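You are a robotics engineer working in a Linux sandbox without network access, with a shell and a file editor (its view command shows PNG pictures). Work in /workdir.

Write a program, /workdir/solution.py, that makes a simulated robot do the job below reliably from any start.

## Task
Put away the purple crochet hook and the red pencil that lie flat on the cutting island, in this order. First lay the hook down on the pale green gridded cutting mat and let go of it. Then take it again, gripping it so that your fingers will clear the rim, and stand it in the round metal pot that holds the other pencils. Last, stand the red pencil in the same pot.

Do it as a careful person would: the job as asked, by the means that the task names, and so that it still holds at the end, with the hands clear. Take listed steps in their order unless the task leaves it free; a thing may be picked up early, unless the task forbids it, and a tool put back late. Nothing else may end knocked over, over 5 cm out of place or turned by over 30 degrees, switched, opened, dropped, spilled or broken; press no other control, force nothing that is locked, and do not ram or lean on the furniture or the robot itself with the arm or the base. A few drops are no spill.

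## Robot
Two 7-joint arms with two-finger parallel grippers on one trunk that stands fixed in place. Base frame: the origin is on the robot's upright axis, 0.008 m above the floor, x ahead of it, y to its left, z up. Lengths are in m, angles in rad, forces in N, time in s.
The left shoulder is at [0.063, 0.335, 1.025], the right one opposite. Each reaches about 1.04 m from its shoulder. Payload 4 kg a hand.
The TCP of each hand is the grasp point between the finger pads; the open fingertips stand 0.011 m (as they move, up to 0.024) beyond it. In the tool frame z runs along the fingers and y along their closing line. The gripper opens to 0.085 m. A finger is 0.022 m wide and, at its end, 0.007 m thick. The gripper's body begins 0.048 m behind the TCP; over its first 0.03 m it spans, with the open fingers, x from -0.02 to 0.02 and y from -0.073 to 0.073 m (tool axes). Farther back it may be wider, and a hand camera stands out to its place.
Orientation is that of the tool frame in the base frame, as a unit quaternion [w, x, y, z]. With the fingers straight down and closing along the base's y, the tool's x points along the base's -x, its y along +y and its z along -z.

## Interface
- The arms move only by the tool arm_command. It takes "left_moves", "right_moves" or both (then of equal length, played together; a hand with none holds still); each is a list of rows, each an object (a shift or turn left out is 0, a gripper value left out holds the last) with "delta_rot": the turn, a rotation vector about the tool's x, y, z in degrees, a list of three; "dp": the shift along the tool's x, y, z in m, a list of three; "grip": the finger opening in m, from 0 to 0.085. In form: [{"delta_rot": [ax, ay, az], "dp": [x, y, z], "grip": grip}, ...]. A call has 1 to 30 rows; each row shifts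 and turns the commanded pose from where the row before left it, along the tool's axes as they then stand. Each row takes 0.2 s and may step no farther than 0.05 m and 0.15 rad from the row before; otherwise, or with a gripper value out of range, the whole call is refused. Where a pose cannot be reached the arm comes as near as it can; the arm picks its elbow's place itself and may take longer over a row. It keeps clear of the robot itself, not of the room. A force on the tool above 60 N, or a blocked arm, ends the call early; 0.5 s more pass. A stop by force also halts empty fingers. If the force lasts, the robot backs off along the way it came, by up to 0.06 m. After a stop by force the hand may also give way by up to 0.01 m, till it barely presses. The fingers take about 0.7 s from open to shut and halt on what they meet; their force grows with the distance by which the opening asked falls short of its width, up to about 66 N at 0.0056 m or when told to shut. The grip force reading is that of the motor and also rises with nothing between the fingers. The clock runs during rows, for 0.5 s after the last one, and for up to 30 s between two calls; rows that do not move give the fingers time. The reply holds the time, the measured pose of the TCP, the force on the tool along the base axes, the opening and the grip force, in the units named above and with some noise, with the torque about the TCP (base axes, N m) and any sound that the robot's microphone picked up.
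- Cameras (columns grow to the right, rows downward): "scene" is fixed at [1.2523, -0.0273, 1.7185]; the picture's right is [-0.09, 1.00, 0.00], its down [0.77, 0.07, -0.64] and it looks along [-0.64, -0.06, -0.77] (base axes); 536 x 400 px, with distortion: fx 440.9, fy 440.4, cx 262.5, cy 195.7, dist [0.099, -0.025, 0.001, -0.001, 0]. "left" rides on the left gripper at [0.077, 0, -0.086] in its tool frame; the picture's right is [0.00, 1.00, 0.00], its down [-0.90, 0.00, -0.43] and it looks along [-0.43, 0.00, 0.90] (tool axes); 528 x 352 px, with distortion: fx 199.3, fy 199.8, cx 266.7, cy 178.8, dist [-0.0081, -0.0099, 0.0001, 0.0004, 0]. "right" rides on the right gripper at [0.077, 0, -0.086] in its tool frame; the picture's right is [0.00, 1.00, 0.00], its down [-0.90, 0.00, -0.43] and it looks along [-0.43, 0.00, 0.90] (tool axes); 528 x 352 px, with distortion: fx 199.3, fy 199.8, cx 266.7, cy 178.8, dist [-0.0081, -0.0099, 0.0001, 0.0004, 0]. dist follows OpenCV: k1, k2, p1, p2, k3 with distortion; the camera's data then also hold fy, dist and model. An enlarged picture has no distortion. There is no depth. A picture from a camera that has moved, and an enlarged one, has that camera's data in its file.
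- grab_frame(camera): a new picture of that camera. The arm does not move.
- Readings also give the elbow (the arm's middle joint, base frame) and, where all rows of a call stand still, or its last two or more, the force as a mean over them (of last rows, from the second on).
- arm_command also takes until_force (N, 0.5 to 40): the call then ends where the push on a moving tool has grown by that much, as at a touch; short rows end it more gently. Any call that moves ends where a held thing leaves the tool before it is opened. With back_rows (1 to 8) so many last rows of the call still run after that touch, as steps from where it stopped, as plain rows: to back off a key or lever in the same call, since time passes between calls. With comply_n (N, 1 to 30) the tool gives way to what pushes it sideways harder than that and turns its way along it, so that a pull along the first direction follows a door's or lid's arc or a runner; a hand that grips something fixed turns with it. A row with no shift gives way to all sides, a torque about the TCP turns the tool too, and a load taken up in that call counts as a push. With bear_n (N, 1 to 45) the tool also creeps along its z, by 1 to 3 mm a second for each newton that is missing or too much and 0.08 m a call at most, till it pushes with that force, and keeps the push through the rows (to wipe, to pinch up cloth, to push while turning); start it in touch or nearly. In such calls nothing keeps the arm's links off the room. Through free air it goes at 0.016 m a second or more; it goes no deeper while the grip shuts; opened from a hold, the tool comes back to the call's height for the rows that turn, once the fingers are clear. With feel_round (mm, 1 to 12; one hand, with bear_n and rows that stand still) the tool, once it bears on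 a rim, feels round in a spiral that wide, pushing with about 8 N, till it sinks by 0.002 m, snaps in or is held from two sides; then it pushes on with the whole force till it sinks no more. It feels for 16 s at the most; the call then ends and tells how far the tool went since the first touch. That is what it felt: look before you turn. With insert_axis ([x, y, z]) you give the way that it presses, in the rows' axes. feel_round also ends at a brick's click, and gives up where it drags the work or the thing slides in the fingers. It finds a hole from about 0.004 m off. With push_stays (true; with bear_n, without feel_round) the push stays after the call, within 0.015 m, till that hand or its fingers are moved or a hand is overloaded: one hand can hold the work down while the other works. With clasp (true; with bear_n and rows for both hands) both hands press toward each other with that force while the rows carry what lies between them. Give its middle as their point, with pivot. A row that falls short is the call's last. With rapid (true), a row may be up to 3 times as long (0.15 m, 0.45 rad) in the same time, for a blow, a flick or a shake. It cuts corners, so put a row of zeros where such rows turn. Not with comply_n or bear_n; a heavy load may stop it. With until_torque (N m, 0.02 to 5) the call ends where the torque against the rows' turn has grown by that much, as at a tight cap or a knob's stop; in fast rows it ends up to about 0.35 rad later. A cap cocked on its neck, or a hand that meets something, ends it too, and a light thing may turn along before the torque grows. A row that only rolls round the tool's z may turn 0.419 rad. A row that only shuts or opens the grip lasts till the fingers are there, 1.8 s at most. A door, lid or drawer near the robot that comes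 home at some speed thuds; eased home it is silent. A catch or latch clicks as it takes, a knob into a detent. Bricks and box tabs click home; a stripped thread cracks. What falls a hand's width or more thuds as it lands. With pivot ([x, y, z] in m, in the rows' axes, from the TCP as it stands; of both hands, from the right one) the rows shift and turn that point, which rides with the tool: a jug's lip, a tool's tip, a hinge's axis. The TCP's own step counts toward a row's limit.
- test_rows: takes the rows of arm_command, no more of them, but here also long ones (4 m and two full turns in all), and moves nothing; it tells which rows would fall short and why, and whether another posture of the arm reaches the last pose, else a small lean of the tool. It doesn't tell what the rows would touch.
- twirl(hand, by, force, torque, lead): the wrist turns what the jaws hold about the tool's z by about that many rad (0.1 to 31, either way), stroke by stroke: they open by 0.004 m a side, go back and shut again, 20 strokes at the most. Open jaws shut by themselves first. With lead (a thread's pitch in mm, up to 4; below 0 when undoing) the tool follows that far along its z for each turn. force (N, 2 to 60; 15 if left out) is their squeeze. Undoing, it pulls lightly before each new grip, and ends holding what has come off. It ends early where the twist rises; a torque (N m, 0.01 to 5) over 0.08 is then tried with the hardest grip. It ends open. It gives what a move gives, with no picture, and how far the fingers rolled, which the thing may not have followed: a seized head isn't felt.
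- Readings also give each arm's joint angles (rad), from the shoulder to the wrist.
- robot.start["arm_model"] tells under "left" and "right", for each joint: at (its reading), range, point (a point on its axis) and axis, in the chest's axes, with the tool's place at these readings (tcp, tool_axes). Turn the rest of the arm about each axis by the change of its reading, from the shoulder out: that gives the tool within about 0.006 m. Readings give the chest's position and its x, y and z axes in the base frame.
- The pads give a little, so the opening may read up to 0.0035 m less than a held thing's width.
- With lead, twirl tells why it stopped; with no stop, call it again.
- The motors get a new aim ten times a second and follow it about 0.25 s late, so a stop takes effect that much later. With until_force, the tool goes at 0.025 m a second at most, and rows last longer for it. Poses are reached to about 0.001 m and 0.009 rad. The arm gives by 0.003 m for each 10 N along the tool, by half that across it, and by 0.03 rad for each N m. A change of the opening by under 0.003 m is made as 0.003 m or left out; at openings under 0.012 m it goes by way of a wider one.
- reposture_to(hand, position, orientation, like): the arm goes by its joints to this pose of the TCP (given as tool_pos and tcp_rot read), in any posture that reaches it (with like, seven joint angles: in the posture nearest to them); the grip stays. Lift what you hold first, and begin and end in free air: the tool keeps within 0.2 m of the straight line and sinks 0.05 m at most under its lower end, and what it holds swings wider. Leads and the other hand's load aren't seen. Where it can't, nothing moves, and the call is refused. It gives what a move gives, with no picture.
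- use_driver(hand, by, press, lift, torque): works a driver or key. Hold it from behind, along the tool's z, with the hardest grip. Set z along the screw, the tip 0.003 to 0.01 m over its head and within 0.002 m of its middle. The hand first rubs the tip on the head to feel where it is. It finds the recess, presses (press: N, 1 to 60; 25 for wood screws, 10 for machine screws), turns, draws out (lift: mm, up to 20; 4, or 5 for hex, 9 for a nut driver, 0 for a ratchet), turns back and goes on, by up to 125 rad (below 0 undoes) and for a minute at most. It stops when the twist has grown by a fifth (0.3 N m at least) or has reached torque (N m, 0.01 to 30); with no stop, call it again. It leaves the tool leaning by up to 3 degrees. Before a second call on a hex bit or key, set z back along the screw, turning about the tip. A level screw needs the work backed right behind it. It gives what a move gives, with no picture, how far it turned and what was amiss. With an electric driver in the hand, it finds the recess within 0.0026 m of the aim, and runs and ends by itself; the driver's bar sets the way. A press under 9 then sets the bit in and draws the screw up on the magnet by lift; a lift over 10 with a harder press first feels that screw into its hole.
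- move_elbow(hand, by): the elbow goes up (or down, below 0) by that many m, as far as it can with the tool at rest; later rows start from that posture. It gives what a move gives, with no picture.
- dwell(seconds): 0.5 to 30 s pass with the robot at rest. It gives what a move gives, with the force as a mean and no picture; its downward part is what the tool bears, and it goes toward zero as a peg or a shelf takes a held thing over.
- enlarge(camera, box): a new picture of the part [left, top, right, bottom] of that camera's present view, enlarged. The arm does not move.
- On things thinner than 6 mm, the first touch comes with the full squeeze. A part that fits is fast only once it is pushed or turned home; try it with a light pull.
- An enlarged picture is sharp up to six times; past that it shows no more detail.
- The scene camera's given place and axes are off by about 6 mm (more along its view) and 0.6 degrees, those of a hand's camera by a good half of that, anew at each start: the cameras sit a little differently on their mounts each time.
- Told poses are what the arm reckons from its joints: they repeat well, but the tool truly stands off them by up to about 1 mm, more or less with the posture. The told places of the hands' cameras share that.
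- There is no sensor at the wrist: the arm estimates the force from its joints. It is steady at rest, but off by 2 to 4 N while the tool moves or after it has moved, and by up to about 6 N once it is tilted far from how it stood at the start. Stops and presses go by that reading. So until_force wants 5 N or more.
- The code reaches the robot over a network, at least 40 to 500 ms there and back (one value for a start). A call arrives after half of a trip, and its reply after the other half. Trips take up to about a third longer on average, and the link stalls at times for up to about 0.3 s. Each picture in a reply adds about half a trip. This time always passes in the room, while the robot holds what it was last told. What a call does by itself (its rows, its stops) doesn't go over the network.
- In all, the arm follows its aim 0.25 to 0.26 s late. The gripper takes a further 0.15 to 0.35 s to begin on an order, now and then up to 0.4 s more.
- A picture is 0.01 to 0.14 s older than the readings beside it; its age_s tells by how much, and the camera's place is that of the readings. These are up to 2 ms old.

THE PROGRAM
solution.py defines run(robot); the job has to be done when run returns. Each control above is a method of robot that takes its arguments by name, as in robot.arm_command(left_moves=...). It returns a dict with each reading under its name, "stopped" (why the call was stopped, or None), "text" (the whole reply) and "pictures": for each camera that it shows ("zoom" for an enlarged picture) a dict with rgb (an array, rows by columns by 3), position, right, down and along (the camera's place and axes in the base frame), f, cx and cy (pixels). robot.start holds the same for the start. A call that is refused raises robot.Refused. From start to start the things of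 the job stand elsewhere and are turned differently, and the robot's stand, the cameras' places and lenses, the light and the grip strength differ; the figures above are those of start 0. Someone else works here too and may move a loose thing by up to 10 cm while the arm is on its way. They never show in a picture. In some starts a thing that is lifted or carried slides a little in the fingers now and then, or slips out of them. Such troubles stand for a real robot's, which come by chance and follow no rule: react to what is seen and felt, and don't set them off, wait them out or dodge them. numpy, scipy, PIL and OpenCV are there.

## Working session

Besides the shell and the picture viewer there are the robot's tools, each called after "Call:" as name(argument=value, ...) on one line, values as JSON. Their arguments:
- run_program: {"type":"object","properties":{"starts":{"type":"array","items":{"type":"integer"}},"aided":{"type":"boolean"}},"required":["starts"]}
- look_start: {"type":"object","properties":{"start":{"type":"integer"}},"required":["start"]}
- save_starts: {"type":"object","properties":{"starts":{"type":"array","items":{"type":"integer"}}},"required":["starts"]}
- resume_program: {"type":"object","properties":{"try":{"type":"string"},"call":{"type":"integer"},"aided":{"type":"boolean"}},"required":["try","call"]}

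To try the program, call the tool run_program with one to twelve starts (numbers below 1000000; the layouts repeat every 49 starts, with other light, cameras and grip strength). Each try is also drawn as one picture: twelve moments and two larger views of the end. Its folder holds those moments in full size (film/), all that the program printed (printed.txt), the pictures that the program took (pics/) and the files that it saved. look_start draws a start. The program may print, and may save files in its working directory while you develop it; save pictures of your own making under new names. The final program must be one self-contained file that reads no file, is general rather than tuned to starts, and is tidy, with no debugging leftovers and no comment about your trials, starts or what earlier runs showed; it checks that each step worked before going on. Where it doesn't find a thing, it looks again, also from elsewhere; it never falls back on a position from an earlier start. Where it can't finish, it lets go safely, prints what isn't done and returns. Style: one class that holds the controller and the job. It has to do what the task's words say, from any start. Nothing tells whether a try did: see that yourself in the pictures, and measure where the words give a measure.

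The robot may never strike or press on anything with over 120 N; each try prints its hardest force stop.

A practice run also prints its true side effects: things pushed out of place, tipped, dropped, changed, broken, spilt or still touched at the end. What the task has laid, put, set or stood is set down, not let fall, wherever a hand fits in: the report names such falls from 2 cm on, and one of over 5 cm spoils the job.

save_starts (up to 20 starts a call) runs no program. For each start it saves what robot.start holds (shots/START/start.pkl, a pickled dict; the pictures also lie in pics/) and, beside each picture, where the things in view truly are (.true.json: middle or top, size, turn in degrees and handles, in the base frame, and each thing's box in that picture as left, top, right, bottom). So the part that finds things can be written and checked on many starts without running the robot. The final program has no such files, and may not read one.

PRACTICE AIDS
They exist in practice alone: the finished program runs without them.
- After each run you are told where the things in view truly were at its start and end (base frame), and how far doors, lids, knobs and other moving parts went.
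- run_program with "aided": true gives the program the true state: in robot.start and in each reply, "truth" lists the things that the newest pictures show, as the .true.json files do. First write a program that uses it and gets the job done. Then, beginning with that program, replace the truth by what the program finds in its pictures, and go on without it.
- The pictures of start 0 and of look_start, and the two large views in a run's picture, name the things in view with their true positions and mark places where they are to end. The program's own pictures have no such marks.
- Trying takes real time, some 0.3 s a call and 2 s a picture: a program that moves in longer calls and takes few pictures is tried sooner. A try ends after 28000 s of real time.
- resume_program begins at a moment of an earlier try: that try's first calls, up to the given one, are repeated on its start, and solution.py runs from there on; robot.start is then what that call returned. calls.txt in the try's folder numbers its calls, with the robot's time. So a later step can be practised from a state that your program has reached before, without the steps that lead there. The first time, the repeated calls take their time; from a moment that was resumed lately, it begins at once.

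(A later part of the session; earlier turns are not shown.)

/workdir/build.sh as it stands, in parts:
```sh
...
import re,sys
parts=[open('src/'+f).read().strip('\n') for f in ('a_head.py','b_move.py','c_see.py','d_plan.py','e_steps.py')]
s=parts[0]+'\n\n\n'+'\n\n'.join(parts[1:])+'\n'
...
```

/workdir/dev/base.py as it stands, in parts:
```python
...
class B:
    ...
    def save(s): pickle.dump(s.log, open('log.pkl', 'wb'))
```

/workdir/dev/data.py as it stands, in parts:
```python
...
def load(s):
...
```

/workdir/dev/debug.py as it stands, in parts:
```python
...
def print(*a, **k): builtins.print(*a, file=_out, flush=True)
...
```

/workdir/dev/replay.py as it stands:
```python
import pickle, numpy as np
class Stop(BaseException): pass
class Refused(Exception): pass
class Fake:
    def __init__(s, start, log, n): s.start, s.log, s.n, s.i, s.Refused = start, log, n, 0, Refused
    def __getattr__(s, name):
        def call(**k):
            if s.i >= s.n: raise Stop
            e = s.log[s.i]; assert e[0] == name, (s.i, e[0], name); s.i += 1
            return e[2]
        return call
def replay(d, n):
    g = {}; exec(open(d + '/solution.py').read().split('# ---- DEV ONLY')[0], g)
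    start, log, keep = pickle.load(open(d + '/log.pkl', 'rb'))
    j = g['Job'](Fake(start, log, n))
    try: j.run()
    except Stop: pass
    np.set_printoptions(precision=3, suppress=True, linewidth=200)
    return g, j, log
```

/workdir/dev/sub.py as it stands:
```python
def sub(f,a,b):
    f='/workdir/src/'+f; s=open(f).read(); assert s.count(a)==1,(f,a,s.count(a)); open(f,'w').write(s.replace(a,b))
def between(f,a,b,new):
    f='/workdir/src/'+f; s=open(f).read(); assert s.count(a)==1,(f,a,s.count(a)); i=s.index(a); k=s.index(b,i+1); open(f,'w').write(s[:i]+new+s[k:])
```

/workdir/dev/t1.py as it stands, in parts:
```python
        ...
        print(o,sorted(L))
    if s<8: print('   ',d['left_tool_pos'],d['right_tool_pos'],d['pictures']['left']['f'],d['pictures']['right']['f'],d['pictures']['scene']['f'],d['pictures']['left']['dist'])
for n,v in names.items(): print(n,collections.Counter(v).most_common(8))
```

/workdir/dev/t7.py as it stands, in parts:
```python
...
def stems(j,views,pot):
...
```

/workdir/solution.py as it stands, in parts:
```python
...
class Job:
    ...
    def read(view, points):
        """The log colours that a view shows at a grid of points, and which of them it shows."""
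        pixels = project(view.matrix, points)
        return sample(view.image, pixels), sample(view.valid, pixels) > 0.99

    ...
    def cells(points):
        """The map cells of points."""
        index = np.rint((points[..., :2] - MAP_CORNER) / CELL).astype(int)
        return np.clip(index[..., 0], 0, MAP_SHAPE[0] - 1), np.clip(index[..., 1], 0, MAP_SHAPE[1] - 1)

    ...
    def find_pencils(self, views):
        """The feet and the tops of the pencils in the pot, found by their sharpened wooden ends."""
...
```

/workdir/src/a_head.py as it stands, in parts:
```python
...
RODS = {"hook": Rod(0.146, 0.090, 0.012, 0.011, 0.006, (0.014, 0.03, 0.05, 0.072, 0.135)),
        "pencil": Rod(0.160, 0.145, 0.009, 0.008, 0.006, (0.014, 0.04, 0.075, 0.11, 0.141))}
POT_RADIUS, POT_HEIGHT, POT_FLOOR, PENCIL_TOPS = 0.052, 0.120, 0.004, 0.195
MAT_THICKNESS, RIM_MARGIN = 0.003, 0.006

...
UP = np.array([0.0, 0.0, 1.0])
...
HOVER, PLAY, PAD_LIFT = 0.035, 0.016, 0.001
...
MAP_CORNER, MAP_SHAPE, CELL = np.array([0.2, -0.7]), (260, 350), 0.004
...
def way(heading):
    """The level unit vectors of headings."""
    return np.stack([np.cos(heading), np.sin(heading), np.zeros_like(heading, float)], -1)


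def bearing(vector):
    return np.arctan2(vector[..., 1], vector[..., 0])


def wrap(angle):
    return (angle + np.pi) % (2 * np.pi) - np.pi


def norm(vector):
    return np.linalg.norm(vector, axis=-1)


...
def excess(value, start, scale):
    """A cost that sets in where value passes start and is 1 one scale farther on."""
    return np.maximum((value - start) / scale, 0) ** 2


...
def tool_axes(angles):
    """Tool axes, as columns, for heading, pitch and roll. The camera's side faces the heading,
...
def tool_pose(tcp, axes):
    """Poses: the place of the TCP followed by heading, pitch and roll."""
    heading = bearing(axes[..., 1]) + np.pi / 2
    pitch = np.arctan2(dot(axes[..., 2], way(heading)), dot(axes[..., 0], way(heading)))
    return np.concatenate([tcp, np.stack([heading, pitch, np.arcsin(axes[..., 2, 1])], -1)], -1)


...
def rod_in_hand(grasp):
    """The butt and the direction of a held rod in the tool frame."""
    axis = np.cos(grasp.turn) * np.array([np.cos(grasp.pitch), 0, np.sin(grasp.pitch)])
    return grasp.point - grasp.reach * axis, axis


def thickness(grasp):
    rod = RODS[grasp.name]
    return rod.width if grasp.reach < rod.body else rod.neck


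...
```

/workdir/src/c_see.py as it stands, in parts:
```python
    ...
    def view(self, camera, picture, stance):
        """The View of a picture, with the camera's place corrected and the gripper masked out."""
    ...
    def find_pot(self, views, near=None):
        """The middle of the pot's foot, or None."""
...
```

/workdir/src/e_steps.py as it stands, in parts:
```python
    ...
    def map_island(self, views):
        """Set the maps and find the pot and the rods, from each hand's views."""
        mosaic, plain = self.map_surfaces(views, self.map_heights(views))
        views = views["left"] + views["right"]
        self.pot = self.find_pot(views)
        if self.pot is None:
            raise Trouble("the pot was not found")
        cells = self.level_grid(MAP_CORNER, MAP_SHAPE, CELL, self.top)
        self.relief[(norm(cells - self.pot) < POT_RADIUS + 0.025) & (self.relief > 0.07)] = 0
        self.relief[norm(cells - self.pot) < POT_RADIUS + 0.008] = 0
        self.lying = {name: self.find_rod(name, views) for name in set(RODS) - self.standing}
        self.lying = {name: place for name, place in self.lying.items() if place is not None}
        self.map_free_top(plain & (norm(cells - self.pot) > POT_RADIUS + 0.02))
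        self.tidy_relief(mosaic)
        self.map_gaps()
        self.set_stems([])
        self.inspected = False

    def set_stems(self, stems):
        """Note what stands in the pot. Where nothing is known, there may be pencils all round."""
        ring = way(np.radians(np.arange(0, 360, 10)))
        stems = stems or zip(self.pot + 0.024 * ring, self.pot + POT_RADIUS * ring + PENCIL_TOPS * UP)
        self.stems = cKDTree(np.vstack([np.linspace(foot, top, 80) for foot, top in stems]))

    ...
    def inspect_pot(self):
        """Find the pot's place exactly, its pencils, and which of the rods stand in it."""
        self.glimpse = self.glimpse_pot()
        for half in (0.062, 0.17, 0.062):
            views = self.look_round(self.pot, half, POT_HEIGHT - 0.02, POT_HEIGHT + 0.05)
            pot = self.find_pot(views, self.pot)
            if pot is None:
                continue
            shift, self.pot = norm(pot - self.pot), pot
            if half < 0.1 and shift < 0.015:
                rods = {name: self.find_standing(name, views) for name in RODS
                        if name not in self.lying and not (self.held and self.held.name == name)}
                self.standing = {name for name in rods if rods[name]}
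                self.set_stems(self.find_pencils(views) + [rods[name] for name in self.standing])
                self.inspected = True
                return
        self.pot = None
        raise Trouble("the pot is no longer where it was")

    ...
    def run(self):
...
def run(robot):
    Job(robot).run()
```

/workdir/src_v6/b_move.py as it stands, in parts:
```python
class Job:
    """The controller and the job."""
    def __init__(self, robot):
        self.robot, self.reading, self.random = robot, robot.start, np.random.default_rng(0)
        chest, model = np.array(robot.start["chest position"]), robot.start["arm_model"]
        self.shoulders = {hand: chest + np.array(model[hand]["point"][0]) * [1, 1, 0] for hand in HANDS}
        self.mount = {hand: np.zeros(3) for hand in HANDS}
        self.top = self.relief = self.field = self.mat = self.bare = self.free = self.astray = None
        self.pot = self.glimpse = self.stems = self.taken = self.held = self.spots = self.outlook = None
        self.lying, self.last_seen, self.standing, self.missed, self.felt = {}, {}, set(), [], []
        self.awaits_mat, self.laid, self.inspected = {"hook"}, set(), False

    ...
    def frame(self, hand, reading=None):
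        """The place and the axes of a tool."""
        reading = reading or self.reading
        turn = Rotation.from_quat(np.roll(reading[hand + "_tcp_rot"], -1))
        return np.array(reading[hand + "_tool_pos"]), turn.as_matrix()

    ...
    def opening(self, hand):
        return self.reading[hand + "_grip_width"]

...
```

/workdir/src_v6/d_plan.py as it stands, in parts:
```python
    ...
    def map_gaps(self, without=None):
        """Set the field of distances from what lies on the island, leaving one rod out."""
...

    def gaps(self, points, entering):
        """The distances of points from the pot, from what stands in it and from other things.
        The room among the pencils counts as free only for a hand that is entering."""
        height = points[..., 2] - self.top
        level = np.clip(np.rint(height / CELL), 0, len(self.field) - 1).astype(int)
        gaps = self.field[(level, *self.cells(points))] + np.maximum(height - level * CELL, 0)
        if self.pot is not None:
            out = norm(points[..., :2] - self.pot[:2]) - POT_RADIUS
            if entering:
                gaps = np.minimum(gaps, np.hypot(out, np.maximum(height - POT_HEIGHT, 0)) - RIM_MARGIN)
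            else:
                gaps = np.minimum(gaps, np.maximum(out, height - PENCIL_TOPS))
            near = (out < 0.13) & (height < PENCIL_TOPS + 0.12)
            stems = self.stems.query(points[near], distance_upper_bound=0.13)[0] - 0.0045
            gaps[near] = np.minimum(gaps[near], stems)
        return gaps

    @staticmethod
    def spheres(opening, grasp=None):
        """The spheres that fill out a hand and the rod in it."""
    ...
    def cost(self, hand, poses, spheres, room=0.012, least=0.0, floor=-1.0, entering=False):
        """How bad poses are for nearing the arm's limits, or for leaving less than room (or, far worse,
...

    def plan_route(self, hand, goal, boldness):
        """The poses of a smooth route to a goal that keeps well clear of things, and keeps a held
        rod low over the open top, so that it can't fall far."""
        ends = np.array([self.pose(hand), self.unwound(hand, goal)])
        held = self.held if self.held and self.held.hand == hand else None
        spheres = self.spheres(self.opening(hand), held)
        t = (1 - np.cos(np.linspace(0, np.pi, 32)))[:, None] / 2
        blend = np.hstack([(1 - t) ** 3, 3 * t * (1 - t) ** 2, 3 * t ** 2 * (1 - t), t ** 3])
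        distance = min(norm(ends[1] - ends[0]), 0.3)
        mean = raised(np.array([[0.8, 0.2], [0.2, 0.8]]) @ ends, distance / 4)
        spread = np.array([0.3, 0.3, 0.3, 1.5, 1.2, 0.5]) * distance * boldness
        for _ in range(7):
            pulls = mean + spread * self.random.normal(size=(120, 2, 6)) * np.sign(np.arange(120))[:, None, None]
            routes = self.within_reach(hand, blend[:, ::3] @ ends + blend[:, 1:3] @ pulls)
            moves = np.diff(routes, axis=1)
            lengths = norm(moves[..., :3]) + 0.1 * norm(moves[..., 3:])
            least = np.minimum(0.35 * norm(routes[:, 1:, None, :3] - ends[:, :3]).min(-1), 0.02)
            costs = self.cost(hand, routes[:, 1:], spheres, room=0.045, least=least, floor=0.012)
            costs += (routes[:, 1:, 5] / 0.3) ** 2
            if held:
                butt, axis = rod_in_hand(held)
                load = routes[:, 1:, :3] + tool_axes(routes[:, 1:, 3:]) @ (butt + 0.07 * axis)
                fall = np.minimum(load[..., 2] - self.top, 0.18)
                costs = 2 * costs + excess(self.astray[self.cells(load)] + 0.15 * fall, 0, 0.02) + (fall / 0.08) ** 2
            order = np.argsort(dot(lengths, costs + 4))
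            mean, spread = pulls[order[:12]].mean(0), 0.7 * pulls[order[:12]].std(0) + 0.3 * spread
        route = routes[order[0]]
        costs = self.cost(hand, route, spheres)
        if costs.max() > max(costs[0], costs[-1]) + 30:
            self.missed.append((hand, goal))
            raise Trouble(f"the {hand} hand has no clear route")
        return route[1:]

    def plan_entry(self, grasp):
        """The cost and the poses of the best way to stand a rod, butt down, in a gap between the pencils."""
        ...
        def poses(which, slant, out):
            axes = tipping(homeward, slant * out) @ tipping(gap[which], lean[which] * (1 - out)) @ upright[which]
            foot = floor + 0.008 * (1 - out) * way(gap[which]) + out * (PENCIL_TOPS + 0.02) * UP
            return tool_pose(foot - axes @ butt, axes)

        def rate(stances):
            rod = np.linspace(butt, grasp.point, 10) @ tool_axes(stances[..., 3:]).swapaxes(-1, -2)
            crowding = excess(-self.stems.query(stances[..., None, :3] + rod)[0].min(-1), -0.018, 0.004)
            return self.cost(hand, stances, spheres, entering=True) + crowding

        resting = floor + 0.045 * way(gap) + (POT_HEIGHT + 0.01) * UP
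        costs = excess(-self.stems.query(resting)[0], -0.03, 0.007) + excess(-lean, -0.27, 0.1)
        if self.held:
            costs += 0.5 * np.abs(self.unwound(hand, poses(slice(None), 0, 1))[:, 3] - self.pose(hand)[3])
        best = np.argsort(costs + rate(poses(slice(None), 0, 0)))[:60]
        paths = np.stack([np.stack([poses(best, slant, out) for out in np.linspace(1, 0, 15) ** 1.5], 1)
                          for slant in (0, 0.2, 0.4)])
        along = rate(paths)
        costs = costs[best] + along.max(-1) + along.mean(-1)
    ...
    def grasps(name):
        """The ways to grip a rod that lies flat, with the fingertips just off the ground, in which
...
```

```bash
cd /workdir && grep -h "find_pencils" runs/031_start109/dbg.txt; for d in runs/02[2-9]_* runs/031_*; do [ -f $d/dbg.txt ] && echo -n "${d:5:3}_${d:14}:$(grep find_pencils $d/dbg.txt | awk '{printf $4}') "; done; echo; cat dev/clear.py; grep -h "choose_grasp.*reach 0.1[34]" runs/02[69]_*/dbg.txt runs/031_*/dbg.txt | awk '{print $4,$11}' | sort | uniq -c
```

```text
[34 62] find_pencils 6
[89 166] find_pencils 6
[160 305] find_pencils 4
[184 352] find_pencils 7
022_120:667 022_49:667 022_50:667 022_52:667 022_53:667 022_54:667 022_55:667 022_56:667 022_57:667 022_58:667 022_59:667 022_71:6645546 026_120:667 026_53:667 026_54:667 026_57:667 026_60:667 026_61:666666666 026_62:667 026_63:667 026_64:667 026_65:667 026_68:557 026_71:667 029_61:667 029_66:557 029_67:667 029_69:667 029_70:667 029_72:667 029_73:6657 029_74:667 029_75:667 029_76:667 029_77:667 029_78:667 031_105:667 031_108:557 031_109:6647 031_98:667 
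import pickle,sys,os,numpy as np
exec(''.join(open('src/'+f).read() for f in ('a_head.py','b_move.py')))
for d in sys.argv[1:]:
    try: start,log,keep=pickle.load(open(d+'/log.pkl','rb'))
    except Exception: continue
    pot=None; pens={}
    def get(r):
        return [t for t in r.get('truth',[]) if t['name']=='pencil' and t['tilt']<12 and t['foot_top_z'][0]<pot[2]+.006 and norm((t['centre']-pot)[:2])>.0355]
    j=Job.__new__(Job)
    for i,(n,k,r,tag) in enumerate(log):
        for t in r.get('truth',[]):
            if t['name']=='pencil pot' and 'centre' in t and '/stand' not in tag[-12:] : pot=np.array(t['centre'])-.06*UP
        if pot is not None and i<45 and len(get(r))>=len(pens): pens=get(r)
        if tag=='/stand/touch' and i+1<len(log) and log[i+1][3]!=tag:
            h=min(('left','right'),key=lambda h:r[h+'_tool_pos'][2]); w=r[h+'_grip_width']; name='pencil' if w>.007 else 'crochet hook'
            tcp,ax=j.frame(h,r); S=[]
            for t in pens:
                c=np.array(t['centre']); u=np.sin(.15)*way(bearing(c-pot))+np.cos(.15)*UP; S.append(c+np.linspace(-.5,.5,100)[:,None]*t['size'][2]*u)
            S=np.vstack(S); T=cKDTree(S); sp=hand_spheres(w+.008); C=tcp+sp[:,:3]@ax.T; g,ix=T.query(C); g=g-.0045-sp[:,3]; b=np.argmin(g)
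            rim=(np.hypot(norm((C-pot)[:,:2])-.0505,np.maximum(C[:,2]-pot[2]-.12,0))-sp[:,3]).min()
            c=[np.array(t['centre']) for t in r['truth'] if t['name']==name and min(norm(np.array(t['centre'])-p['centre']) for p in pens)>.007]
            o=''
            if c:
                pin=tcp+ax@[-.008,0,.021]; u=(pin-c[0])/norm(pin-c[0]); L=.16 if name=='pencil' else .146; s=np.linspace(0,L,50)
                rad=np.where(s<.09,.006,.003) if L<.15 else np.full(50,.0045); gg=T.query(c[0]+(s-L/2)[:,None]*u)[0]-.0045-rad
                az=np.sort(wrap(np.array([bearing(p['centre']-pot) for p in pens])-bearing(c[0]-pot)))
                o='rod %.1f at %.0f nb %.0f %.0f gap-head %.0f'%(gg.min()*1000,1000*s[gg.argmin()],np.degrees(az[az<0].max()),np.degrees(az[az>0].min()),np.degrees(wrap(bearing(c[0]-pot)-tool_pose(tcp,ax)[3])))
            print(d[5:],i+1,name[0],len(pens),'hand %.1f sph z%.0f stem h%.0f rim %.1f'%(g[b]*1000,sp[b,2]*1000,1000*(S[ix[b],2]-pot[2]),rim*1000),o)
      2 hook 0
      3 hook 40
     10 hook 50
     22 hook 60
      3 pencil 30
     13 pencil 40
     10 pencil 50
     11 pencil 60
```

```bash
cd /workdir && cat > dev/t24.py <<'EOF'
import sys; sys.path.insert(0,'dev')
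from replay import *
g,j,log=replay('runs/031_start109',144); globals().update({k:v for k,v in g.items() if k[0]!='_'})
start=pickle.load(open('runs/031_start109/log.pkl','rb'))[0]
pot=[np.array(t['centre'])-.06*UP for t in start['truth'] if t['name']=='pencil pot' and 'centre' in t][0]
print('pot',pot,j.pot)
def show(r):
    for t in r['truth']:
        if t['name'] in('pencil','crochet hook') and norm((t['centre']-pot)[:2])<.07:
            c=np.array(t['centre'])-pot; print('   %s az %.0f r %.1f z %.0f L %.0f tilt %d'%(t['name'][0],np.degrees(bearing(c)),1000*norm(c[:2]),1000*c[2],1000*max(t['size']),t['tilt']),end=';')
    print()
show(start)
S=j.stems.data.reshape(-1,80,3)
for s in S: c=s[-1]-pot; f=s[0]-pot; print('stem top az %.0f r %.1f z %.0f  foot az %.0f r %.0f'%(np.degrees(bearing(c)),1000*norm(c[:2]),1000*c[2],np.degrees(bearing(f)),1000*norm(f[:2])))
for i in (143,144,145,146,147,166,167,168,169):
    n,k,r,tag=log[i]
    if 'left_tool_pos' in r: print(i+1,n,tool_pose(*j.frame('left',r))-np.r_[pot,0,0,0],r['left_contact_force'],r['stopped'])
    if r.get('truth'): show(r)
j.missed=[]; c,p=j.plan_entry(j.held); print(c)
sp=j.spheres(.008+.008); ax=tool_axes(p[:,3:]); C=p[:,None,:3]+sp[:,:3]@ax.transpose(0,2,1)
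rim=(np.hypot(norm(C[...,:2]-j.pot[:2])-POT_RADIUS,np.maximum(C[...,2]-j.top-POT_HEIGHT,0))-sp[:,3]); d,ix=j.stems.query(C); st=d-.0045-sp[:,3]
for k in range(15): print(p[k]-np.r_[pot,0,0,0],'rim %.0f'%(1000*rim[k].min()),sp[rim[k].argmin()],'stem %.0f'%(1000*st[k].min()),sp[st[k].argmin()],ix[k,st[k].argmin()]//80)
EOF
python3 dev/t24.py
```

```text
the pencil is not where it was expected
pot [ 0.486 -0.062  0.926] [ 0.488 -0.062  0.926]
   p az 115 r 38.5 z 84 L 160 tilt 8;   p az 163 r 38.6 z 88 L 168 tilt 9;   p az 58 r 40.0 z 96 L 184 tilt 8;   p az 10 r 39.6 z 92 L 176 tilt 9;   p az -107 r 36.7 z 90 L 176 tilt 14;   p az -74 r 36.4 z 87 L 168 tilt 13;
stem top az 10 r 56.1 z 195  foot az 10 r 26
stem top az 57 r 55.2 z 202  foot az 55 r 25
stem top az 115 r 49.8 z 172  foot az 113 r 23
stem top az 166 r 50.5 z 188  foot az 165 r 22
stem top az -94 r 54.0 z 188  foot az -91 r 24
stem top az -85 r 50.8 z 184  foot az -82 r 24
stem top az -129 r 49.4 z 141  foot az -36 r 9
   c az -126 r 23.6 z 77 L 146 tilt 77;   p az 132 r 31.1 z 294 L 160 tilt 23;   p az 163 r 38.6 z 88 L 168 tilt 9;   p az 58 r 40.0 z 96 L 184 tilt 8;   p az 115 r 37.6 z 84 L 160 tilt 8;   p az -107 r 36.7 z 90 L 176 tilt 14;   p az 10 r 39.6 z 92 L 176 tilt 9;   p az -74 r 36.4 z 87 L 168 tilt 13;
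145 arm_command [-0.047  0.016  0.202  3.478 -1.151 -0.191] [-2.6, 1.4, 0.8] None
   c az -126 r 23.6 z 77 L 146 tilt 77;   p az 135 r 22.6 z 144 L 160 tilt 12;   p az 163 r 38.6 z 88 L 168 tilt 9;   p az 115 r 37.6 z 84 L 160 tilt 8;   p az -107 r 36.7 z 90 L 176 tilt 14;   p az 58 r 40.0 z 96 L 184 tilt 8;   p az -74 r 36.4 z 87 L 168 tilt 13;   p az 10 r 39.6 z 92 L 176 tilt 9;
146 arm_command [-0.045  0.013  0.178  3.481 -1.13  -0.152] [-0.4, 1.8, 0.7] stopped in row 8 (left hand): the force on the tool changed by as much as was asked; the commanded pose now lies on the row's line, as far along as the tool got
   c az -128 r 24.2 z 77 L 146 tilt 77;   p az 135 r 21.2 z 120 L 160 tilt 9;   p az 171 r 38.5 z 88 L 168 tilt 9;   p az 115 r 38.5 z 84 L 160 tilt 8;   p az -109 r 37.0 z 90 L 176 tilt 14;   p az 62 r 39.8 z 96 L 184 tilt 8;   p az -75 r 35.2 z 87 L 168 tilt 13;   p az 12 r 38.8 z 92 L 176 tilt 9;
147 arm_command [-0.06   0.028  0.347  3.457 -1.234 -0.34 ] [1.4, 2.6, 0.0] None
   c az -128 r 24.2 z 77 L 146 tilt 77;   p az 134 r 30.4 z 294 L 160 tilt 22;   p az 171 r 38.5 z 88 L 168 tilt 9;   p az 62 r 39.8 z 96 L 184 tilt 8;   p az 115 r 38.5 z 84 L 160 tilt 8;   p az -109 r 37.0 z 90 L 176 tilt 14;   p az 12 r 38.8 z 92 L 176 tilt 9;   p az -75 r 35.2 z 87 L 168 tilt 13;
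   c az -128 r 24.2 z 77 L 146 tilt 77;   p az 134 r 30.4 z 295 L 160 tilt 22;   p az 171 r 38.5 z 88 L 168 tilt 9;   p az 62 r 39.8 z 96 L 184 tilt 8;   p az 115 r 38.5 z 84 L 160 tilt 8;   p az -109 r 37.0 z 90 L 176 tilt 14;   p az 12 r 38.8 z 92 L 176 tilt 9;   p az -75 r 35.2 z 87 L 168 tilt 13;
167 arm_command [-0.023  0.016  0.168  3.838 -0.974 -0.133] [-1.9, 3.5, -0.4] None
   c az -128 r 24.2 z 77 L 146 tilt 77;   p az 95 r 23.1 z 105 L 160 tilt 8;   p az 173 r 39.3 z 88 L 168 tilt 9;   p az 62 r 39.8 z 96 L 184 tilt 8;   p az 115 r 38.5 z 84 L 160 tilt 8;   p az -109 r 37.0 z 90 L 176 tilt 14;   p az 12 r 38.8 z 92 L 176 tilt 9;   p az -75 r 35.2 z 87 L 168 tilt 13;
168 arm_command [-0.022  0.016  0.146  3.839 -0.973 -0.136] [-1.9, 2.0, 3.8] None
   c az -126 r 23.6 z 77 L 146 tilt 78;   p az 95 r 22.1 z 84 L 160 tilt 9;   p az 115 r 38.5 z 84 L 160 tilt 8;   p az 62 r 39.8 z 96 L 184 tilt 8;   p az -143 r 35.0 z 85 L 168 tilt 20;   p az -109 r 37.0 z 90 L 176 tilt 14;   p az 12 r 38.8 z 92 L 176 tilt 9;   p az -75 r 35.2 z 87 L 168 tilt 13;
169 arm_command [-0.022  0.016  0.144  3.837 -0.974 -0.135] [-1.4, 2.5, -0.6] None
   c az -139 r 21.3 z 77 L 146 tilt 78;   p az 81 r 36.5 z 82 L 160 tilt 16;   p az 115 r 43.0 z 84 L 160 tilt 9;   p az 63 r 42.5 z 96 L 184 tilt 9;   p az -174 r 28.2 z 77 L 168 tilt 32;   p az -117 r 33.5 z 91 L 176 tilt 14;   p az 23 r 38.1 z 92 L 176 tilt 9;   p az -79 r 30.6 z 87 L 168 tilt 14;
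170 arm_command [-0.059  0.024  0.351  3.832 -1.097 -0.388] [-1.0, 2.6, -1.7] None
   c az -139 r 21.3 z 77 L 146 tilt 78;   p az 81 r 36.5 z 82 L 160 tilt 16;   p az 63 r 42.5 z 96 L 184 tilt 9;   p az -117 r 33.5 z 91 L 176 tilt 14;   p az 115 r 43.0 z 84 L 160 tilt 9;   p az 23 r 38.1 z 92 L 176 tilt 9;   p az -174 r 28.2 z 77 L 168 tilt 32;   p az -79 r 30.6 z 87 L 168 tilt 14;
17.186576382149035
[-0.06   0.029  0.347  3.456 -1.24  -0.353] rim 196 [ 0.084  0.    -0.1    0.024] stem 137 [0.007 0.011 0.02  0.004] 3
[-0.059  0.027  0.326  3.461 -1.227 -0.329] rim 180 [ 0.084  0.    -0.1    0.024] stem 116 [0.007 0.011 0.02  0.004] 3
[-0.057  0.026  0.306  3.465 -1.215 -0.307] rim 164 [ 0.084  0.    -0.1    0.024] stem 96 [0.007 0.011 0.02  0.004] 3
[-0.055  0.024  0.286  3.469 -1.203 -0.285] rim 145 [0.007 0.011 0.02  0.004] stem 77 [0.007 0.011 0.02  0.004] 3
[-0.054  0.022  0.268  3.472 -1.192 -0.265] rim 127 [0.007 0.011 0.02  0.004] stem 58 [0.007 0.011 0.02  0.004] 3
[-0.052  0.021  0.25   3.474 -1.181 -0.245] rim 109 [0.007 0.011 0.02  0.004] stem 42 [0.007 0.011 0.02  0.004] 3
[-0.05   0.019  0.233  3.477 -1.172 -0.226] rim 92 [0.007 0.011 0.02  0.004] stem 27 [0.007 0.011 0.02  0.004] 3
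[-0.049  0.018  0.217  3.479 -1.163 -0.209] rim 76 [0.007 0.011 0.02  0.004] stem 15 [0.005 0.015 0.01  0.007] 3
[-0.048  0.016  0.202  3.481 -1.154 -0.193] rim 61 [0.007 0.011 0.02  0.004] stem 6 [ 0.005 -0.015  0.01   0.007] 3
[-0.046  0.015  0.188  3.482 -1.147 -0.178] rim 48 [0.007 0.011 0.02  0.004] stem 2 [ 0.005 -0.015 -0.003  0.007] 3
[-0.045  0.014  0.176  3.483 -1.14  -0.164] rim 35 [0.007 0.011 0.02  0.004] stem 2 [-0.005 -0.015 -0.003  0.007] 3
[-0.044  0.013  0.165  3.484 -1.134 -0.152] rim 25 [0.007 0.011 0.02  0.004] stem 2 [-0.005 -0.015 -0.003  0.007] 3
[-0.043  0.012  0.156  3.485 -1.129 -0.142] rim 17 [0.007 0.011 0.02  0.004] stem 2 [-0.005 -0.015 -0.003  0.007] 3
[-0.043  0.011  0.148  3.485 -1.125 -0.134] rim 10 [0.005 0.015 0.01  0.007] stem 2 [-0.005 -0.015 -0.003  0.007] 3
[-0.042  0.011  0.144  3.486 -1.123 -0.13 ] rim 6 [0.005 0.015 0.01  0.007] stem 3 [-0.005 -0.015 -0.003  0.007] 3
```

```bash
cd /workdir && ls runs/030_start98/film; ls runs/030_start98/pics | grep png | tr '\n' ' '; awk '{printf "%s:%s%s ", $1,$2,substr($4,1,1)}' runs/030_start98/calls.txt | cut -d' ' -f115-215
```

```text
00_0s.png
01_27s.png
02_67s.png
03_97s.png
04_122s.png
05_147s.png
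06_185s.png
07_222s.png
08_288s.png
09_362s.png
10_423s.png
11_527s.png
000_left.png 000_right.png 000_scene.png 004_zoom.png 005_zoom.png 007_zoom.png 008_zoom.png 011_zoom.png 012_zoom.png 014_zoom.png 015_zoom.png 018_zoom.png 019_zoom.png 022_zoom.png 023_zoom.png 024_zoom.png 031_zoom.png 033_zoom.png 037_zoom.png 041_zoom.png 050_zoom.png 068_zoom.png 078_zoom.png 090_zoom.png 091_zoom.png 094_zoom.png 095_zoom.png 107_zoom.png 113_zoom.png 115_zoom.png 117_zoom.png 120_zoom.png 129_zoom.png 149_zoom.png 157_zoom.png 173_zoom.png 175_zoom.png 177_zoom.png 180_zoom.png 185_zoom.png 201_zoom.png 205_zoom.png 212_zoom.png 214_zoom.png 217_zoom.png 219_zoom.png 224_zoom.png 239_zoom.png 247_zoom.png 257_zoom.png 258_zoom.png 265_zoom.png 270_zoom.png 272_zoom.png 274_zoom.png 276_zoom.png 115:255.8a 116:257.0a 117:258.5a 118:261.7a 119:262.9a 120:264.5a 121:266.3a 122:266.8e 123:270.5t 124:277.2a 125:282.5r 126:283.1t 127:288.1a 128:288.7e 129:290.4a 130:293.6a 131:294.8a 132:296.6a 133:298.4a 134:299.2t 135:306.2a 136:309.1a 137:310.9a 138:311.6t 139:318.6a 140:320.2a 141:322.4a 142:322.9e 143:324.6a 144:325.1e 145:326.8a 146:327.2e 147:328.9a 148:330.1a 149:330.6e 150:335.9a 151:336.9t 152:343.4a 153:343.8e 154:345.6a 155:349.4a 156:350.5a 157:352.2a 158:354.0a 159:355.1t 160:362.1a 161:364.1a 162:365.4a 163:366.9a 164:370.1a 165:371.2a 166:372.8a 167:374.5a 168:375.0e 169:378.6t 170:381.8a 171:382.3e 172:384.1a 173:385.4a 174:387.1a 175:387.6t 176:391.6a 177:393.7a 178:394.3e 179:396.0a 180:396.4e 181:398.3a 182:399.4a 183:399.9e 184:401.7a 185:402.1e 186:407.6a 187:408.3t 188:412.6a 189:413.0e 190:414.8a 191:418.4a 192:419.7a 193:421.6a 194:423.4a 195:424.0t 196:427.4a 197:428.9a 198:430.1a 199:433.6a 200:434.8a 201:436.3a 202:438.1a 203:438.6e 204:442.5t 205:447.2a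 206:448.3a 207:450.3a 208:451.0t 209:456.9a 210:457.3e 211:459.1a 212:462.7a 213:463.9a 214:465.7a 215:467.4a
```

```bash
cd /workdir && python3 - <<'EOF'
from PIL import Image,ImageDraw
d='runs/030_start98/'
fs=['pics/149_zoom','pics/157_zoom','pics/177_zoom','pics/185_zoom','pics/201_zoom','pics/205_zoom','pics/217_zoom','pics/224_zoom','pics/239_zoom','film/08_288s','film/09_362s','film/10_423s']
W=Image.new('RGB',(4*380,3*330))
for i,f in enumerate(fs):
    im=Image.open(d+f+'.png').convert('RGB')
    if 'film' in f: w,h=im.size; im=im.crop((int(w*.08),int(h*.42),int(w*.58),int(h*.95)))
    s=min(380/im.size[0],330/im.size[1]); im=im.resize((int(im.size[0]*s),int(im.size[1]*s))); ImageDraw.Draw(im).text((3,3),f,fill='red'); W.paste(im,(i%4*380,i//4*330))
W.save('view/a98.png')
EOF
```

```text
(no output)
```

View /workdir/view/a98.png

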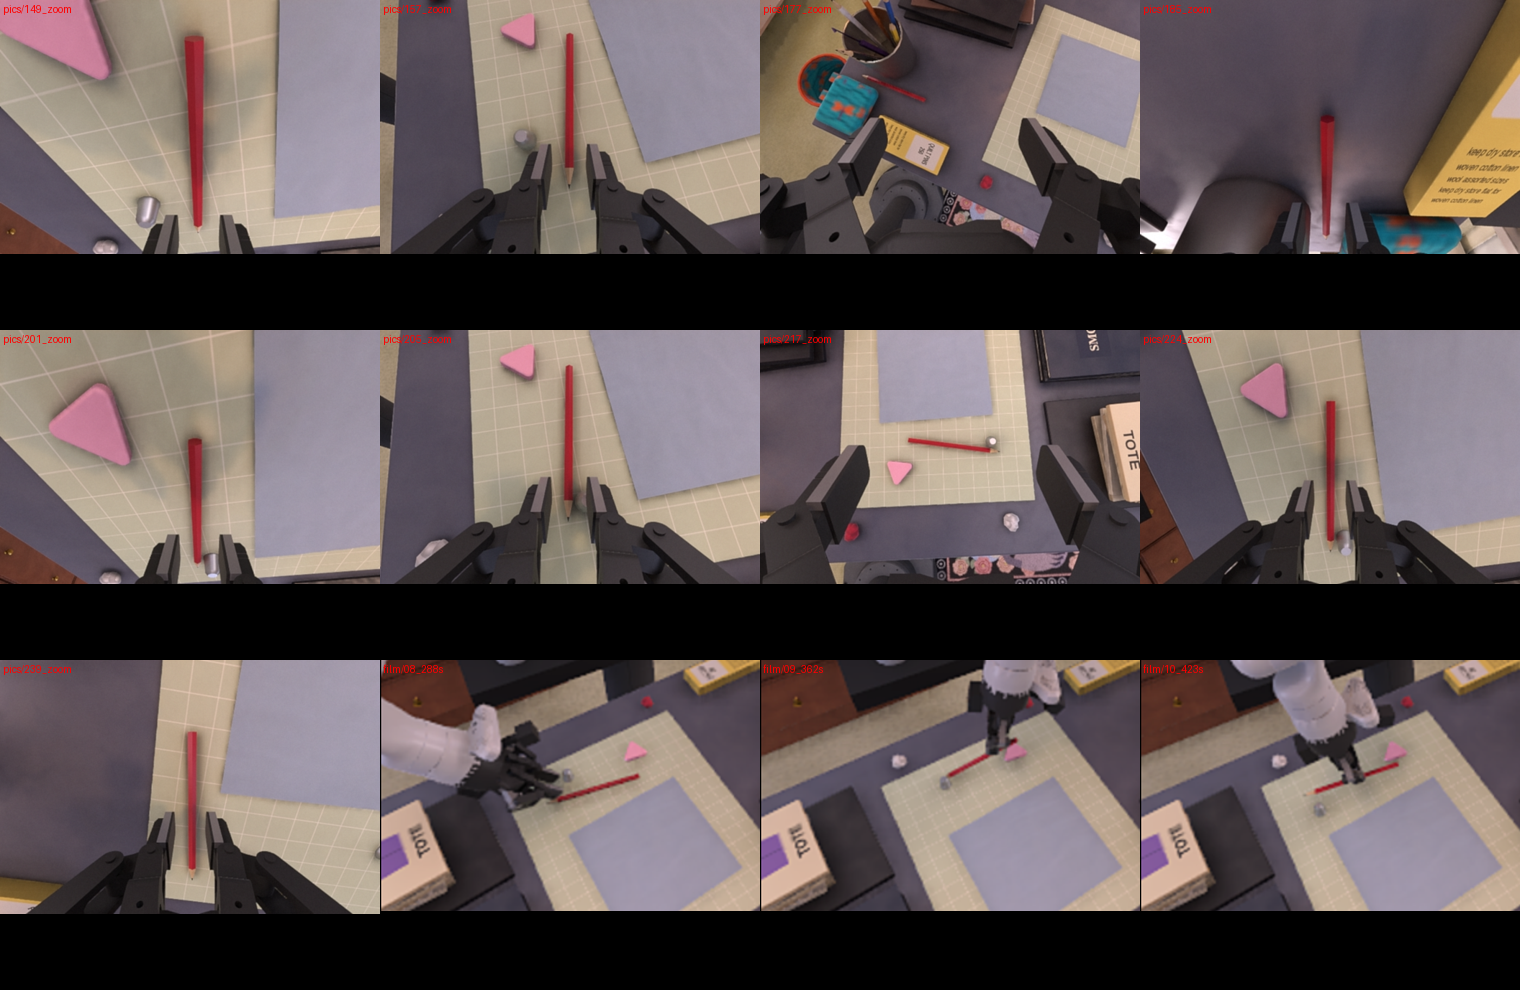

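```bash
cd /workdir && cat > /tmp/e.py <<'EOF'
import sys; sys.path.insert(0,'dev')
from sub import *
between('d_plan.py','''    def gaps(self, points, entering):''','''    @staticmethod
    def spheres(''','''    def gaps(self, points, entering=False):
        """The distances of points from the pot and from other things. The room in and over the pot,
        as far as its pencils stick out, counts as free only for a hand that is entering."""
        height = points[..., 2] - self.top
        level = np.clip(np.rint(height / CELL), 0, len(self.field) - 1).astype(int)
        gaps = self.field[(level, *self.cells(points))] + np.maximum(height - level * CELL, 0)
        if self.pot is None:
            return gaps
        out, over = norm(points[..., :2] - self.pot[:2]) - POT_RADIUS, np.maximum(height - POT_HEIGHT, 0)
        if entering:
            return np.minimum(gaps, np.hypot(out, over) - RIM_MARGIN)
        return np.minimum(gaps, np.maximum(out - PENCIL_LEAN * over, height - PENCIL_TOPS))

''')
sub('a_head.py','MAT_THICKNESS, RIM_MARGIN = 0.003, 0.006','MAT_THICKNESS, RIM_MARGIN, PENCIL_LEAN, WORST_SAG = 0.003, 0.006, 0.15, 0.5')
between('d_plan.py','''            if held:
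                butt, axis = rod_in_hand(held)''','''            order = np.argsort(dot''','''            if held:
                costs = 2 * costs + self.carrying_cost(held, routes[:, 1:])
''')
sub('d_plan.py','''    def plan_route(self, hand, goal, boldness):
        """The poses of a smooth route to a goal that keeps well clear of things, and keeps a held
        rod low over the open top, so that it can't fall far."""
''','''    def carrying_cost(self, grasp, poses):
        """How bad poses are for having a rod high up, off the open top, or where its free end would
        sweep something along if it sagged."""
        butt, axis = rod_in_hand(grasp)
        rod = np.linspace(butt, butt + RODS[grasp.name].length * axis, 9) @ tool_axes(poses[..., 3:]).swapaxes(-1, -2)
        sagged = poses[..., None, :3] + rod - WORST_SAG * norm(rod[..., :2])[..., None] * UP
        centre = poses[..., :3] + rod.mean(-2)
        fall = np.minimum(centre[..., 2] - self.top, 0.18)
        return (excess(self.astray[self.cells(centre)] + 0.15 * fall, 0, 0.02) + (fall / 0.08) ** 2
                + excess(-self.gaps(sagged).min(-1), -0.02, 0.003))

    def plan_route(self, hand, goal, boldness):
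        """The poses of a smooth route to a goal that keeps well clear of things."""
''')
between('d_plan.py','''        def rate(stances):''','''        resting = floor''','''        def rate(stances):
            tcp, axes = stances[..., None, :3], tool_axes(stances[..., 3:]).swapaxes(-1, -2)
            rod_gap = self.stems.query(tcp + np.linspace(butt, grasp.point, 10) @ axes)[0].min(-1)
            hand_gaps = self.stems.query(tcp + spheres[:, :3] @ axes, distance_upper_bound=0.08)[0] - spheres[:, 3]
            return (self.cost(hand, stances, spheres, entering=True) + excess(-rod_gap, -0.018, 0.004)
                    + excess(-hand_gaps.min(-1), -0.019, 0.0015))

''')
sub('e_steps.py','''        self.set_stems([])
        self.inspected = False
''','''        self.pencils, self.inspected = [], False
        self.set_stems([])
''')
sub('e_steps.py','''            shift, self.pot = norm(pot - self.pot), pot
            if half < 0.1 and shift < 0.015:
''','''            moved, self.pot = norm(pot - self.pot) > 0.015, pot
            if moved:
                self.pencils = []
            elif half < 0.1:
''')
sub('e_steps.py','''                self.set_stems(self.find_pencils(views) + [rods[name] for name in self.standing])
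''','''                self.pencils += self.find_pencils(views)
                self.set_stems(self.pencils + [rods[name] for name in self.standing])
''')
sub('b_move.py','''        self.awaits_mat, self.laid, self.inspected = {"hook"}, set(), False''','''        self.pencils, self.awaits_mat, self.laid, self.inspected = [], {"hook"}, set(), False''')
EOF
python3 /tmp/e.py; cat > dev/t25.py <<'EOF'
# snapshots of the job at its first choice of grasp for each rod -> /tmp/snap/*.pkl
import sys,pickle,os,copy,numpy as np
sys.path.insert(0,'dev')
from replay import *
os.makedirs('/tmp/snap',exist_ok=True)
for d in sys.argv[1:]:
    g = {'print':lambda *a:None}; exec(open(d + '/solution.py').read().split('# ---- DEV ONLY')[0], g)
    start, log, keep = pickle.load(open(d + '/log.pkl', 'rb'))
    J=g['Job']; old=J.choose_grasp; done=set()
    def cg(self,name):
        if name not in done:
            done.add(name); pickle.dump((start,{k:v for k,v in self.__dict__.items() if k not in ('robot','field','held','taken')}),open('/tmp/snap/%s_%s.pkl'%(d[5:],name),'wb'))
            if len(done)==2: raise Stop
        return old(self,name)
    J.choose_grasp=cg
    try: J(Fake(start,log,len(log))).run()
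    except Stop: pass
EOF
nproc; ls -d runs/026_* runs/029_* runs/031_* | xargs -P 8 -n 1 python3 dev/t25.py; ls /tmp/snap | wc -l
```

```text
2
Still running in the background as job /tmp/bash_jobs.1000/011859f09c96 (pid 6596).
```

```bash
cd /workdir && cat > dev/t26.py <<'EOF'
# entry plans on snapshots, with true clearances
import pickle,sys,glob,os,time,numpy as np
exec(''.join(open('src/'+f).read()+'\n' for f in ('a_head.py','b_move.py','c_see.py','d_plan.py','e_steps.py')))
np.set_printoptions(precision=2,suppress=True,linewidth=200)
class R: pass
def true_stems(start):
    t=[t for t in start['truth'] if t['name']=='pencil pot' and 'centre' in t][0]; pot=np.array(t['centre'])-.06*UP; yaw=np.radians(t['yaw']); S=[]
    for az,r,z,L,tilt,d in ((208,38.5,84,160,8.4,208),(256,38.6,88,168,8.6,256),(151,40,96,184,8.4,151),(103,39.6,92,176,8.6,103),(-14,36.7,90,176,14,23),(19,36.4,87,168,13,-17)):
        c=pot+r/1e3*way(yaw+np.radians(az))+z/1e3*UP; u=np.sin(np.radians(tilt))*way(yaw+np.radians(d))+np.cos(np.radians(tilt))*UP
        S.append(c+np.linspace(-.5,.5,90)[:,None]*L/1e3*u)
    return pot,yaw,S
def load(f):
    start,keep=pickle.load(open(f,'rb')); r=R(); r.start=start; j=Job(r); j.__dict__.update(keep); j.missed=[]; return start,j
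if __name__=='__main__':
  for f in sys.argv[1:]:
    start,j=load(f); name=f[:-4].split('_')[-1]; j.map_gaps(name); pot,yaw,S=true_stems(start)
    pts=j.stems.data.reshape(-1,80,3); T=cKDTree(np.vstack(S+[p for p in pts if name=='pencil' and abs(norm(p[-1]-p[0])-.146)<.0001]))
    t0=time.time(); res=sorted([(*j.plan_entry(g),g) for g in j.grasps(name)],key=lambda x:x[0])
    print(f[10:13],f[19:-4].ljust(10),len(pts),end='')
    for c,p,g in res[:int(os.environ.get('N',4))]:
        if c>90: break
        sp=j.spheres(thickness(g)+PLAY/2); ax=tool_axes(p[:,3:]); C=p[:,None,:3]+sp[:,:3]@ax.transpose(0,2,1)
        rim=(np.hypot(norm(C[...,:2]-j.pot[:2])-POT_RADIUS,np.maximum(C[...,2]-j.top-POT_HEIGHT,0))-sp[:,3]).min()
        st=(j.stems.query(C)[0]-.0045-sp[:,3]).min(); tr=(T.query(C)[0]-.0045-sp[:,3]).min(); up=ax[-1]@rod_in_hand(g)[1]
        rod=T.query(p[:,None,:3]+np.linspace(rod_in_hand(g)[0],g.point,30)@ax.transpose(0,2,1))[0].min()-.0045-RODS[name].width/2
        print(' | %s%d c%4.1f rim%2.0f st%2.0f/%2.0f rod%2.0f az%4d'%(g.hand[0],round(np.degrees(g.pitch)),c,rim*1000,st*1000,tr*1000,rod*1000,np.degrees(wrap(bearing(up)-yaw))),end='')
    print(' %.1fs'%(time.time()-t0))
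EOF
ls /tmp/snap | wc -l
```

```text
50
```

```bash
cd /workdir && export OMP_NUM_THREADS=1 OPENBLAS_NUM_THREADS=1; (N=3 python3 dev/t26.py /tmp/snap/03*_pencil.pkl /tmp/snap/029*_pencil.pkl > /tmp/o1 &  N=3 python3 dev/t26.py /tmp/snap/03*_hook.pkl /tmp/snap/026*_pencil.pkl > /tmp/o2; wait); cat /tmp/o1 /tmp/o2
```

```text
031 105_pencil 7 | l60 c 9.5 rim10 st11/11 rod 0 az  35 | l50 c12.4 rim 7 st12/11 rod 0 az  35 | l40 c22.4 rim 4 st12/10 rod 0 az  35 2.1s
031 108_pencil 6 | l60 c 6.8 rim 8 st14/16 rod 6 az  65 | l50 c 9.9 rim 7 st13/15 rod 6 az  65 | r50 c13.3 rim 5 st13/14 rod 3 az  46 1.7s
031 109_pencil 7 | r60 c25.1 rim10 st12/14 rod-6 az  73 | r50 c28.8 rim 7 st10/14 rod-6 az  72 | l60 c35.5 rim29 st 8/ 8 rod 1 az 132 2.0s
031 98_pencil  7 | l60 c 8.6 rim 9 st11/13 rod 4 az  65 | r60 c 9.7 rim 9 st15/15 rod 1 az  45 | l50 c11.9 rim 7 st13/14 rod 4 az  66 1.9s
029 61_pencil  7 | r60 c11.7 rim10 st12/14 rod 1 az  74 | r50 c15.7 rim 7 st11/14 rod 1 az  73 | r40 c27.2 rim 4 st10/13 rod 1 az  74 1.9s
029 66_pencil  6 | l60 c 5.9 rim10 st15/16 rod 1 az -35 | r60 c 6.1 rim10 st16/17 rod 1 az -35 | l50 c 9.7 rim 7 st14/14 rod 1 az -35 1.7s
029 67_pencil  7 | l60 c 9.1 rim10 st14/13 rod 4 az  74 | r60 c10.8 rim 9 st16/16 rod 1 az  44 | l50 c13.2 rim 7 st13/14 rod 4 az  73 1.8s
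029 69_pencil  7 | l60 c 8.5 rim 9 st12/14 rod 4 az  68 | r60 c10.7 rim 8 st15/14 rod 3 az  58 | l50 c12.1 rim 7 st14/14 rod 4 az  69 1.9s
029 70_pencil  7 | r60 c15.0 rim 9 st11/14 rod 4 az  75 | r40 c18.0 rim28 st 9/ 8 rod 4 az  75 | l40 c18.3 rim28 st 9/ 8 rod 4 az  75 2.1s
029 72_pencil  7 | l60 c 5.7 rim 9 st18/20 rod 2 az -42 | r60 c 7.4 rim 8 st18/14 rod 3 az  46 | l50 c 8.5 rim 8 st14/15 rod 5 az -52 1.9s
029 73_pencil  7 | l60 c 8.6 rim 9 st14/13 rod 4 az  72 | r60 c10.7 rim 8 st15/15 rod 2 az  51 | l50 c12.2 rim 7 st13/13 rod 4 az  72 1.8s
029 74_pencil  7 | r60 c16.4 rim 9 st11/14 rod-2 az  68 | r50 c20.0 rim 7 st12/14 rod-2 az  68 | r40 c29.6 rim 4 st12/14 rod-2 az  68 1.9s
029 75_pencil  7 | l60 c 6.9 rim 9 st11/13 rod 6 az  67 | r60 c 7.8 rim 8 st17/15 rod 2 az  46 | r50 c10.1 rim 7 st15/17 rod 2 az  46 1.7s
029 76_pencil  7 | l60 c 5.8 rim10 st15/14 rod 0 az -34 | r60 c 6.2 rim10 st17/14 rod 0 az -34 | l50 c 9.6 rim 7 st15/12 rod 0 az -34 1.9s
029 77_pencil  7 | l60 c 8.6 rim 9 st11/14 rod 4 az  67 | r60 c10.7 rim 8 st14/15 rod 3 az  57 | l50 c11.9 rim 7 st13/15 rod 4 az  67 1.7s
029 78_pencil  7 | l60 c 6.3 rim 9 st14/15 rod 7 az  68 | r60 c 7.8 rim 8 st18/16 rod 4 az  48 | l50 c10.0 rim 7 st14/12 rod 7 az  69 1.7s
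031 105_hook   6 | l50 c15.5 rim23 st 9/ 9 rod 4 az -54 | r50 c19.7 rim 8 st 9/10 rod 4 az -44 | r60 c20.8 rim 4 st11/11 rod 3 az -44 2.0s
031 108_hook   5 | l60 c 2.1 rim16 st14/-3 rod 5 az-114 | l50 c 6.2 rim12 st12/-8 rod 1 az-114 | l40 c12.4 rim 6 st17/-9 rod 8 az -94 1.8s
031 109_hook   6 | l60 c21.4 rim 5 st10/ 9 rod 5 az -46 | r60 c24.8 rim 3 st13/16 rod 6 az -67 | l50 c25.1 rim 8 st 8/ 7 rod 6 az -46 1.9s
031 98_hook    6 | l60 c11.6 rim10 st12/11 rod 4 az -54 | l50 c12.3 rim 9 st12/10 rod 4 az -54 | l40 c17.0 rim 6 st12/10 rod 4 az -54 1.8s
026 120_pencil 7 | r60 c21.2 rim29 st 9/10 rod11 az 128 | r50 c34.5 rim29 st 9/11 rod10 az  78 | r40 c37.2 rim27 st 8/ 7 rod 9 az  68 1.8sTraceback (most recent call last):
  File "/workdir/dev/t26.py", line 16, in <module>
    start,j=load(f); name=f[:-4].split('_')[-1]; j.map_gaps(name); pot,yaw,S=true_stems(start)
                                                                             ~~~~~~~~~~^^^^^^^
  File "/workdir/dev/t26.py", line 7, in true_stems
    t=[t for t in start['truth'] if t['name']=='pencil pot' and 'centre' in t][0]; pot=np.array(t['centre'])-.06*UP; yaw=np.radians(t['yaw']); S=[]
      ~~~~~~~~~~~~~~~~~~~~~~~~~~~~~~~~~~~~~~~~~~~~~~~~~~~~~~~~~~~~~~~~~~~~~~~~^^^
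IndexError: list index out of range
```

```bash
cd /workdir && cat > dev/t27.py <<'EOF'
# collect the views of every pot inspection -> /tmp/insp/*.pkl
import sys,pickle,os,numpy as np
sys.path.insert(0,'dev')
from t26 import *
os.makedirs('/tmp/insp',exist_ok=True)
for d in sys.argv[1:]:
    try: start,log,keep=pickle.load(open(d+'/log.pkl','rb'))
    except Exception: continue
    r=R(); r.start=start; j=Job(r); j.mount=keep['mount']; views=[]; pot=None; n=0
    for i,(nm,k,r,tag) in enumerate(log):
        if 'left_tool_pos' in r: j.reading=r
        if any(t['name']=='pencil pot' and 'centre' in t for t in r.get('truth',[])): pot={'truth':r['truth']}
        if nm=='enlarge' and tag.endswith('/inspect_pot') and k['camera']!='scene':
            h=k['camera']; views.append(j.view(h,r['pictures']['zoom'],(*j.frame(h),j.opening(h))))
            if len(views)==4:
                j.top=keep['top']; p=j.find_pot(views,keep['pot']) if keep['pot'] is not None else None
                if p is not None and n<2: pickle.dump(([(v.image.astype(np.float16),v.valid>0.5,v.matrix) for v in views],p,pot),open('/tmp/insp/%s_%d.pkl'%(d[5:],n),'wb'))
                views=[]; n+=1
EOF
export OMP_NUM_THREADS=1 OPENBLAS_NUM_THREADS=1; ls -d runs/02[0-9]_* runs/031_* | xargs -P 2 -n 10 python3 dev/t27.py; ls /tmp/insp | wc -l; du -sh /tmp/insp; df -h /tmp | tail -1
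```

```text
95
475M	/tmp/insp
/dev/vda        252G  5.6G   76G   7% /
```

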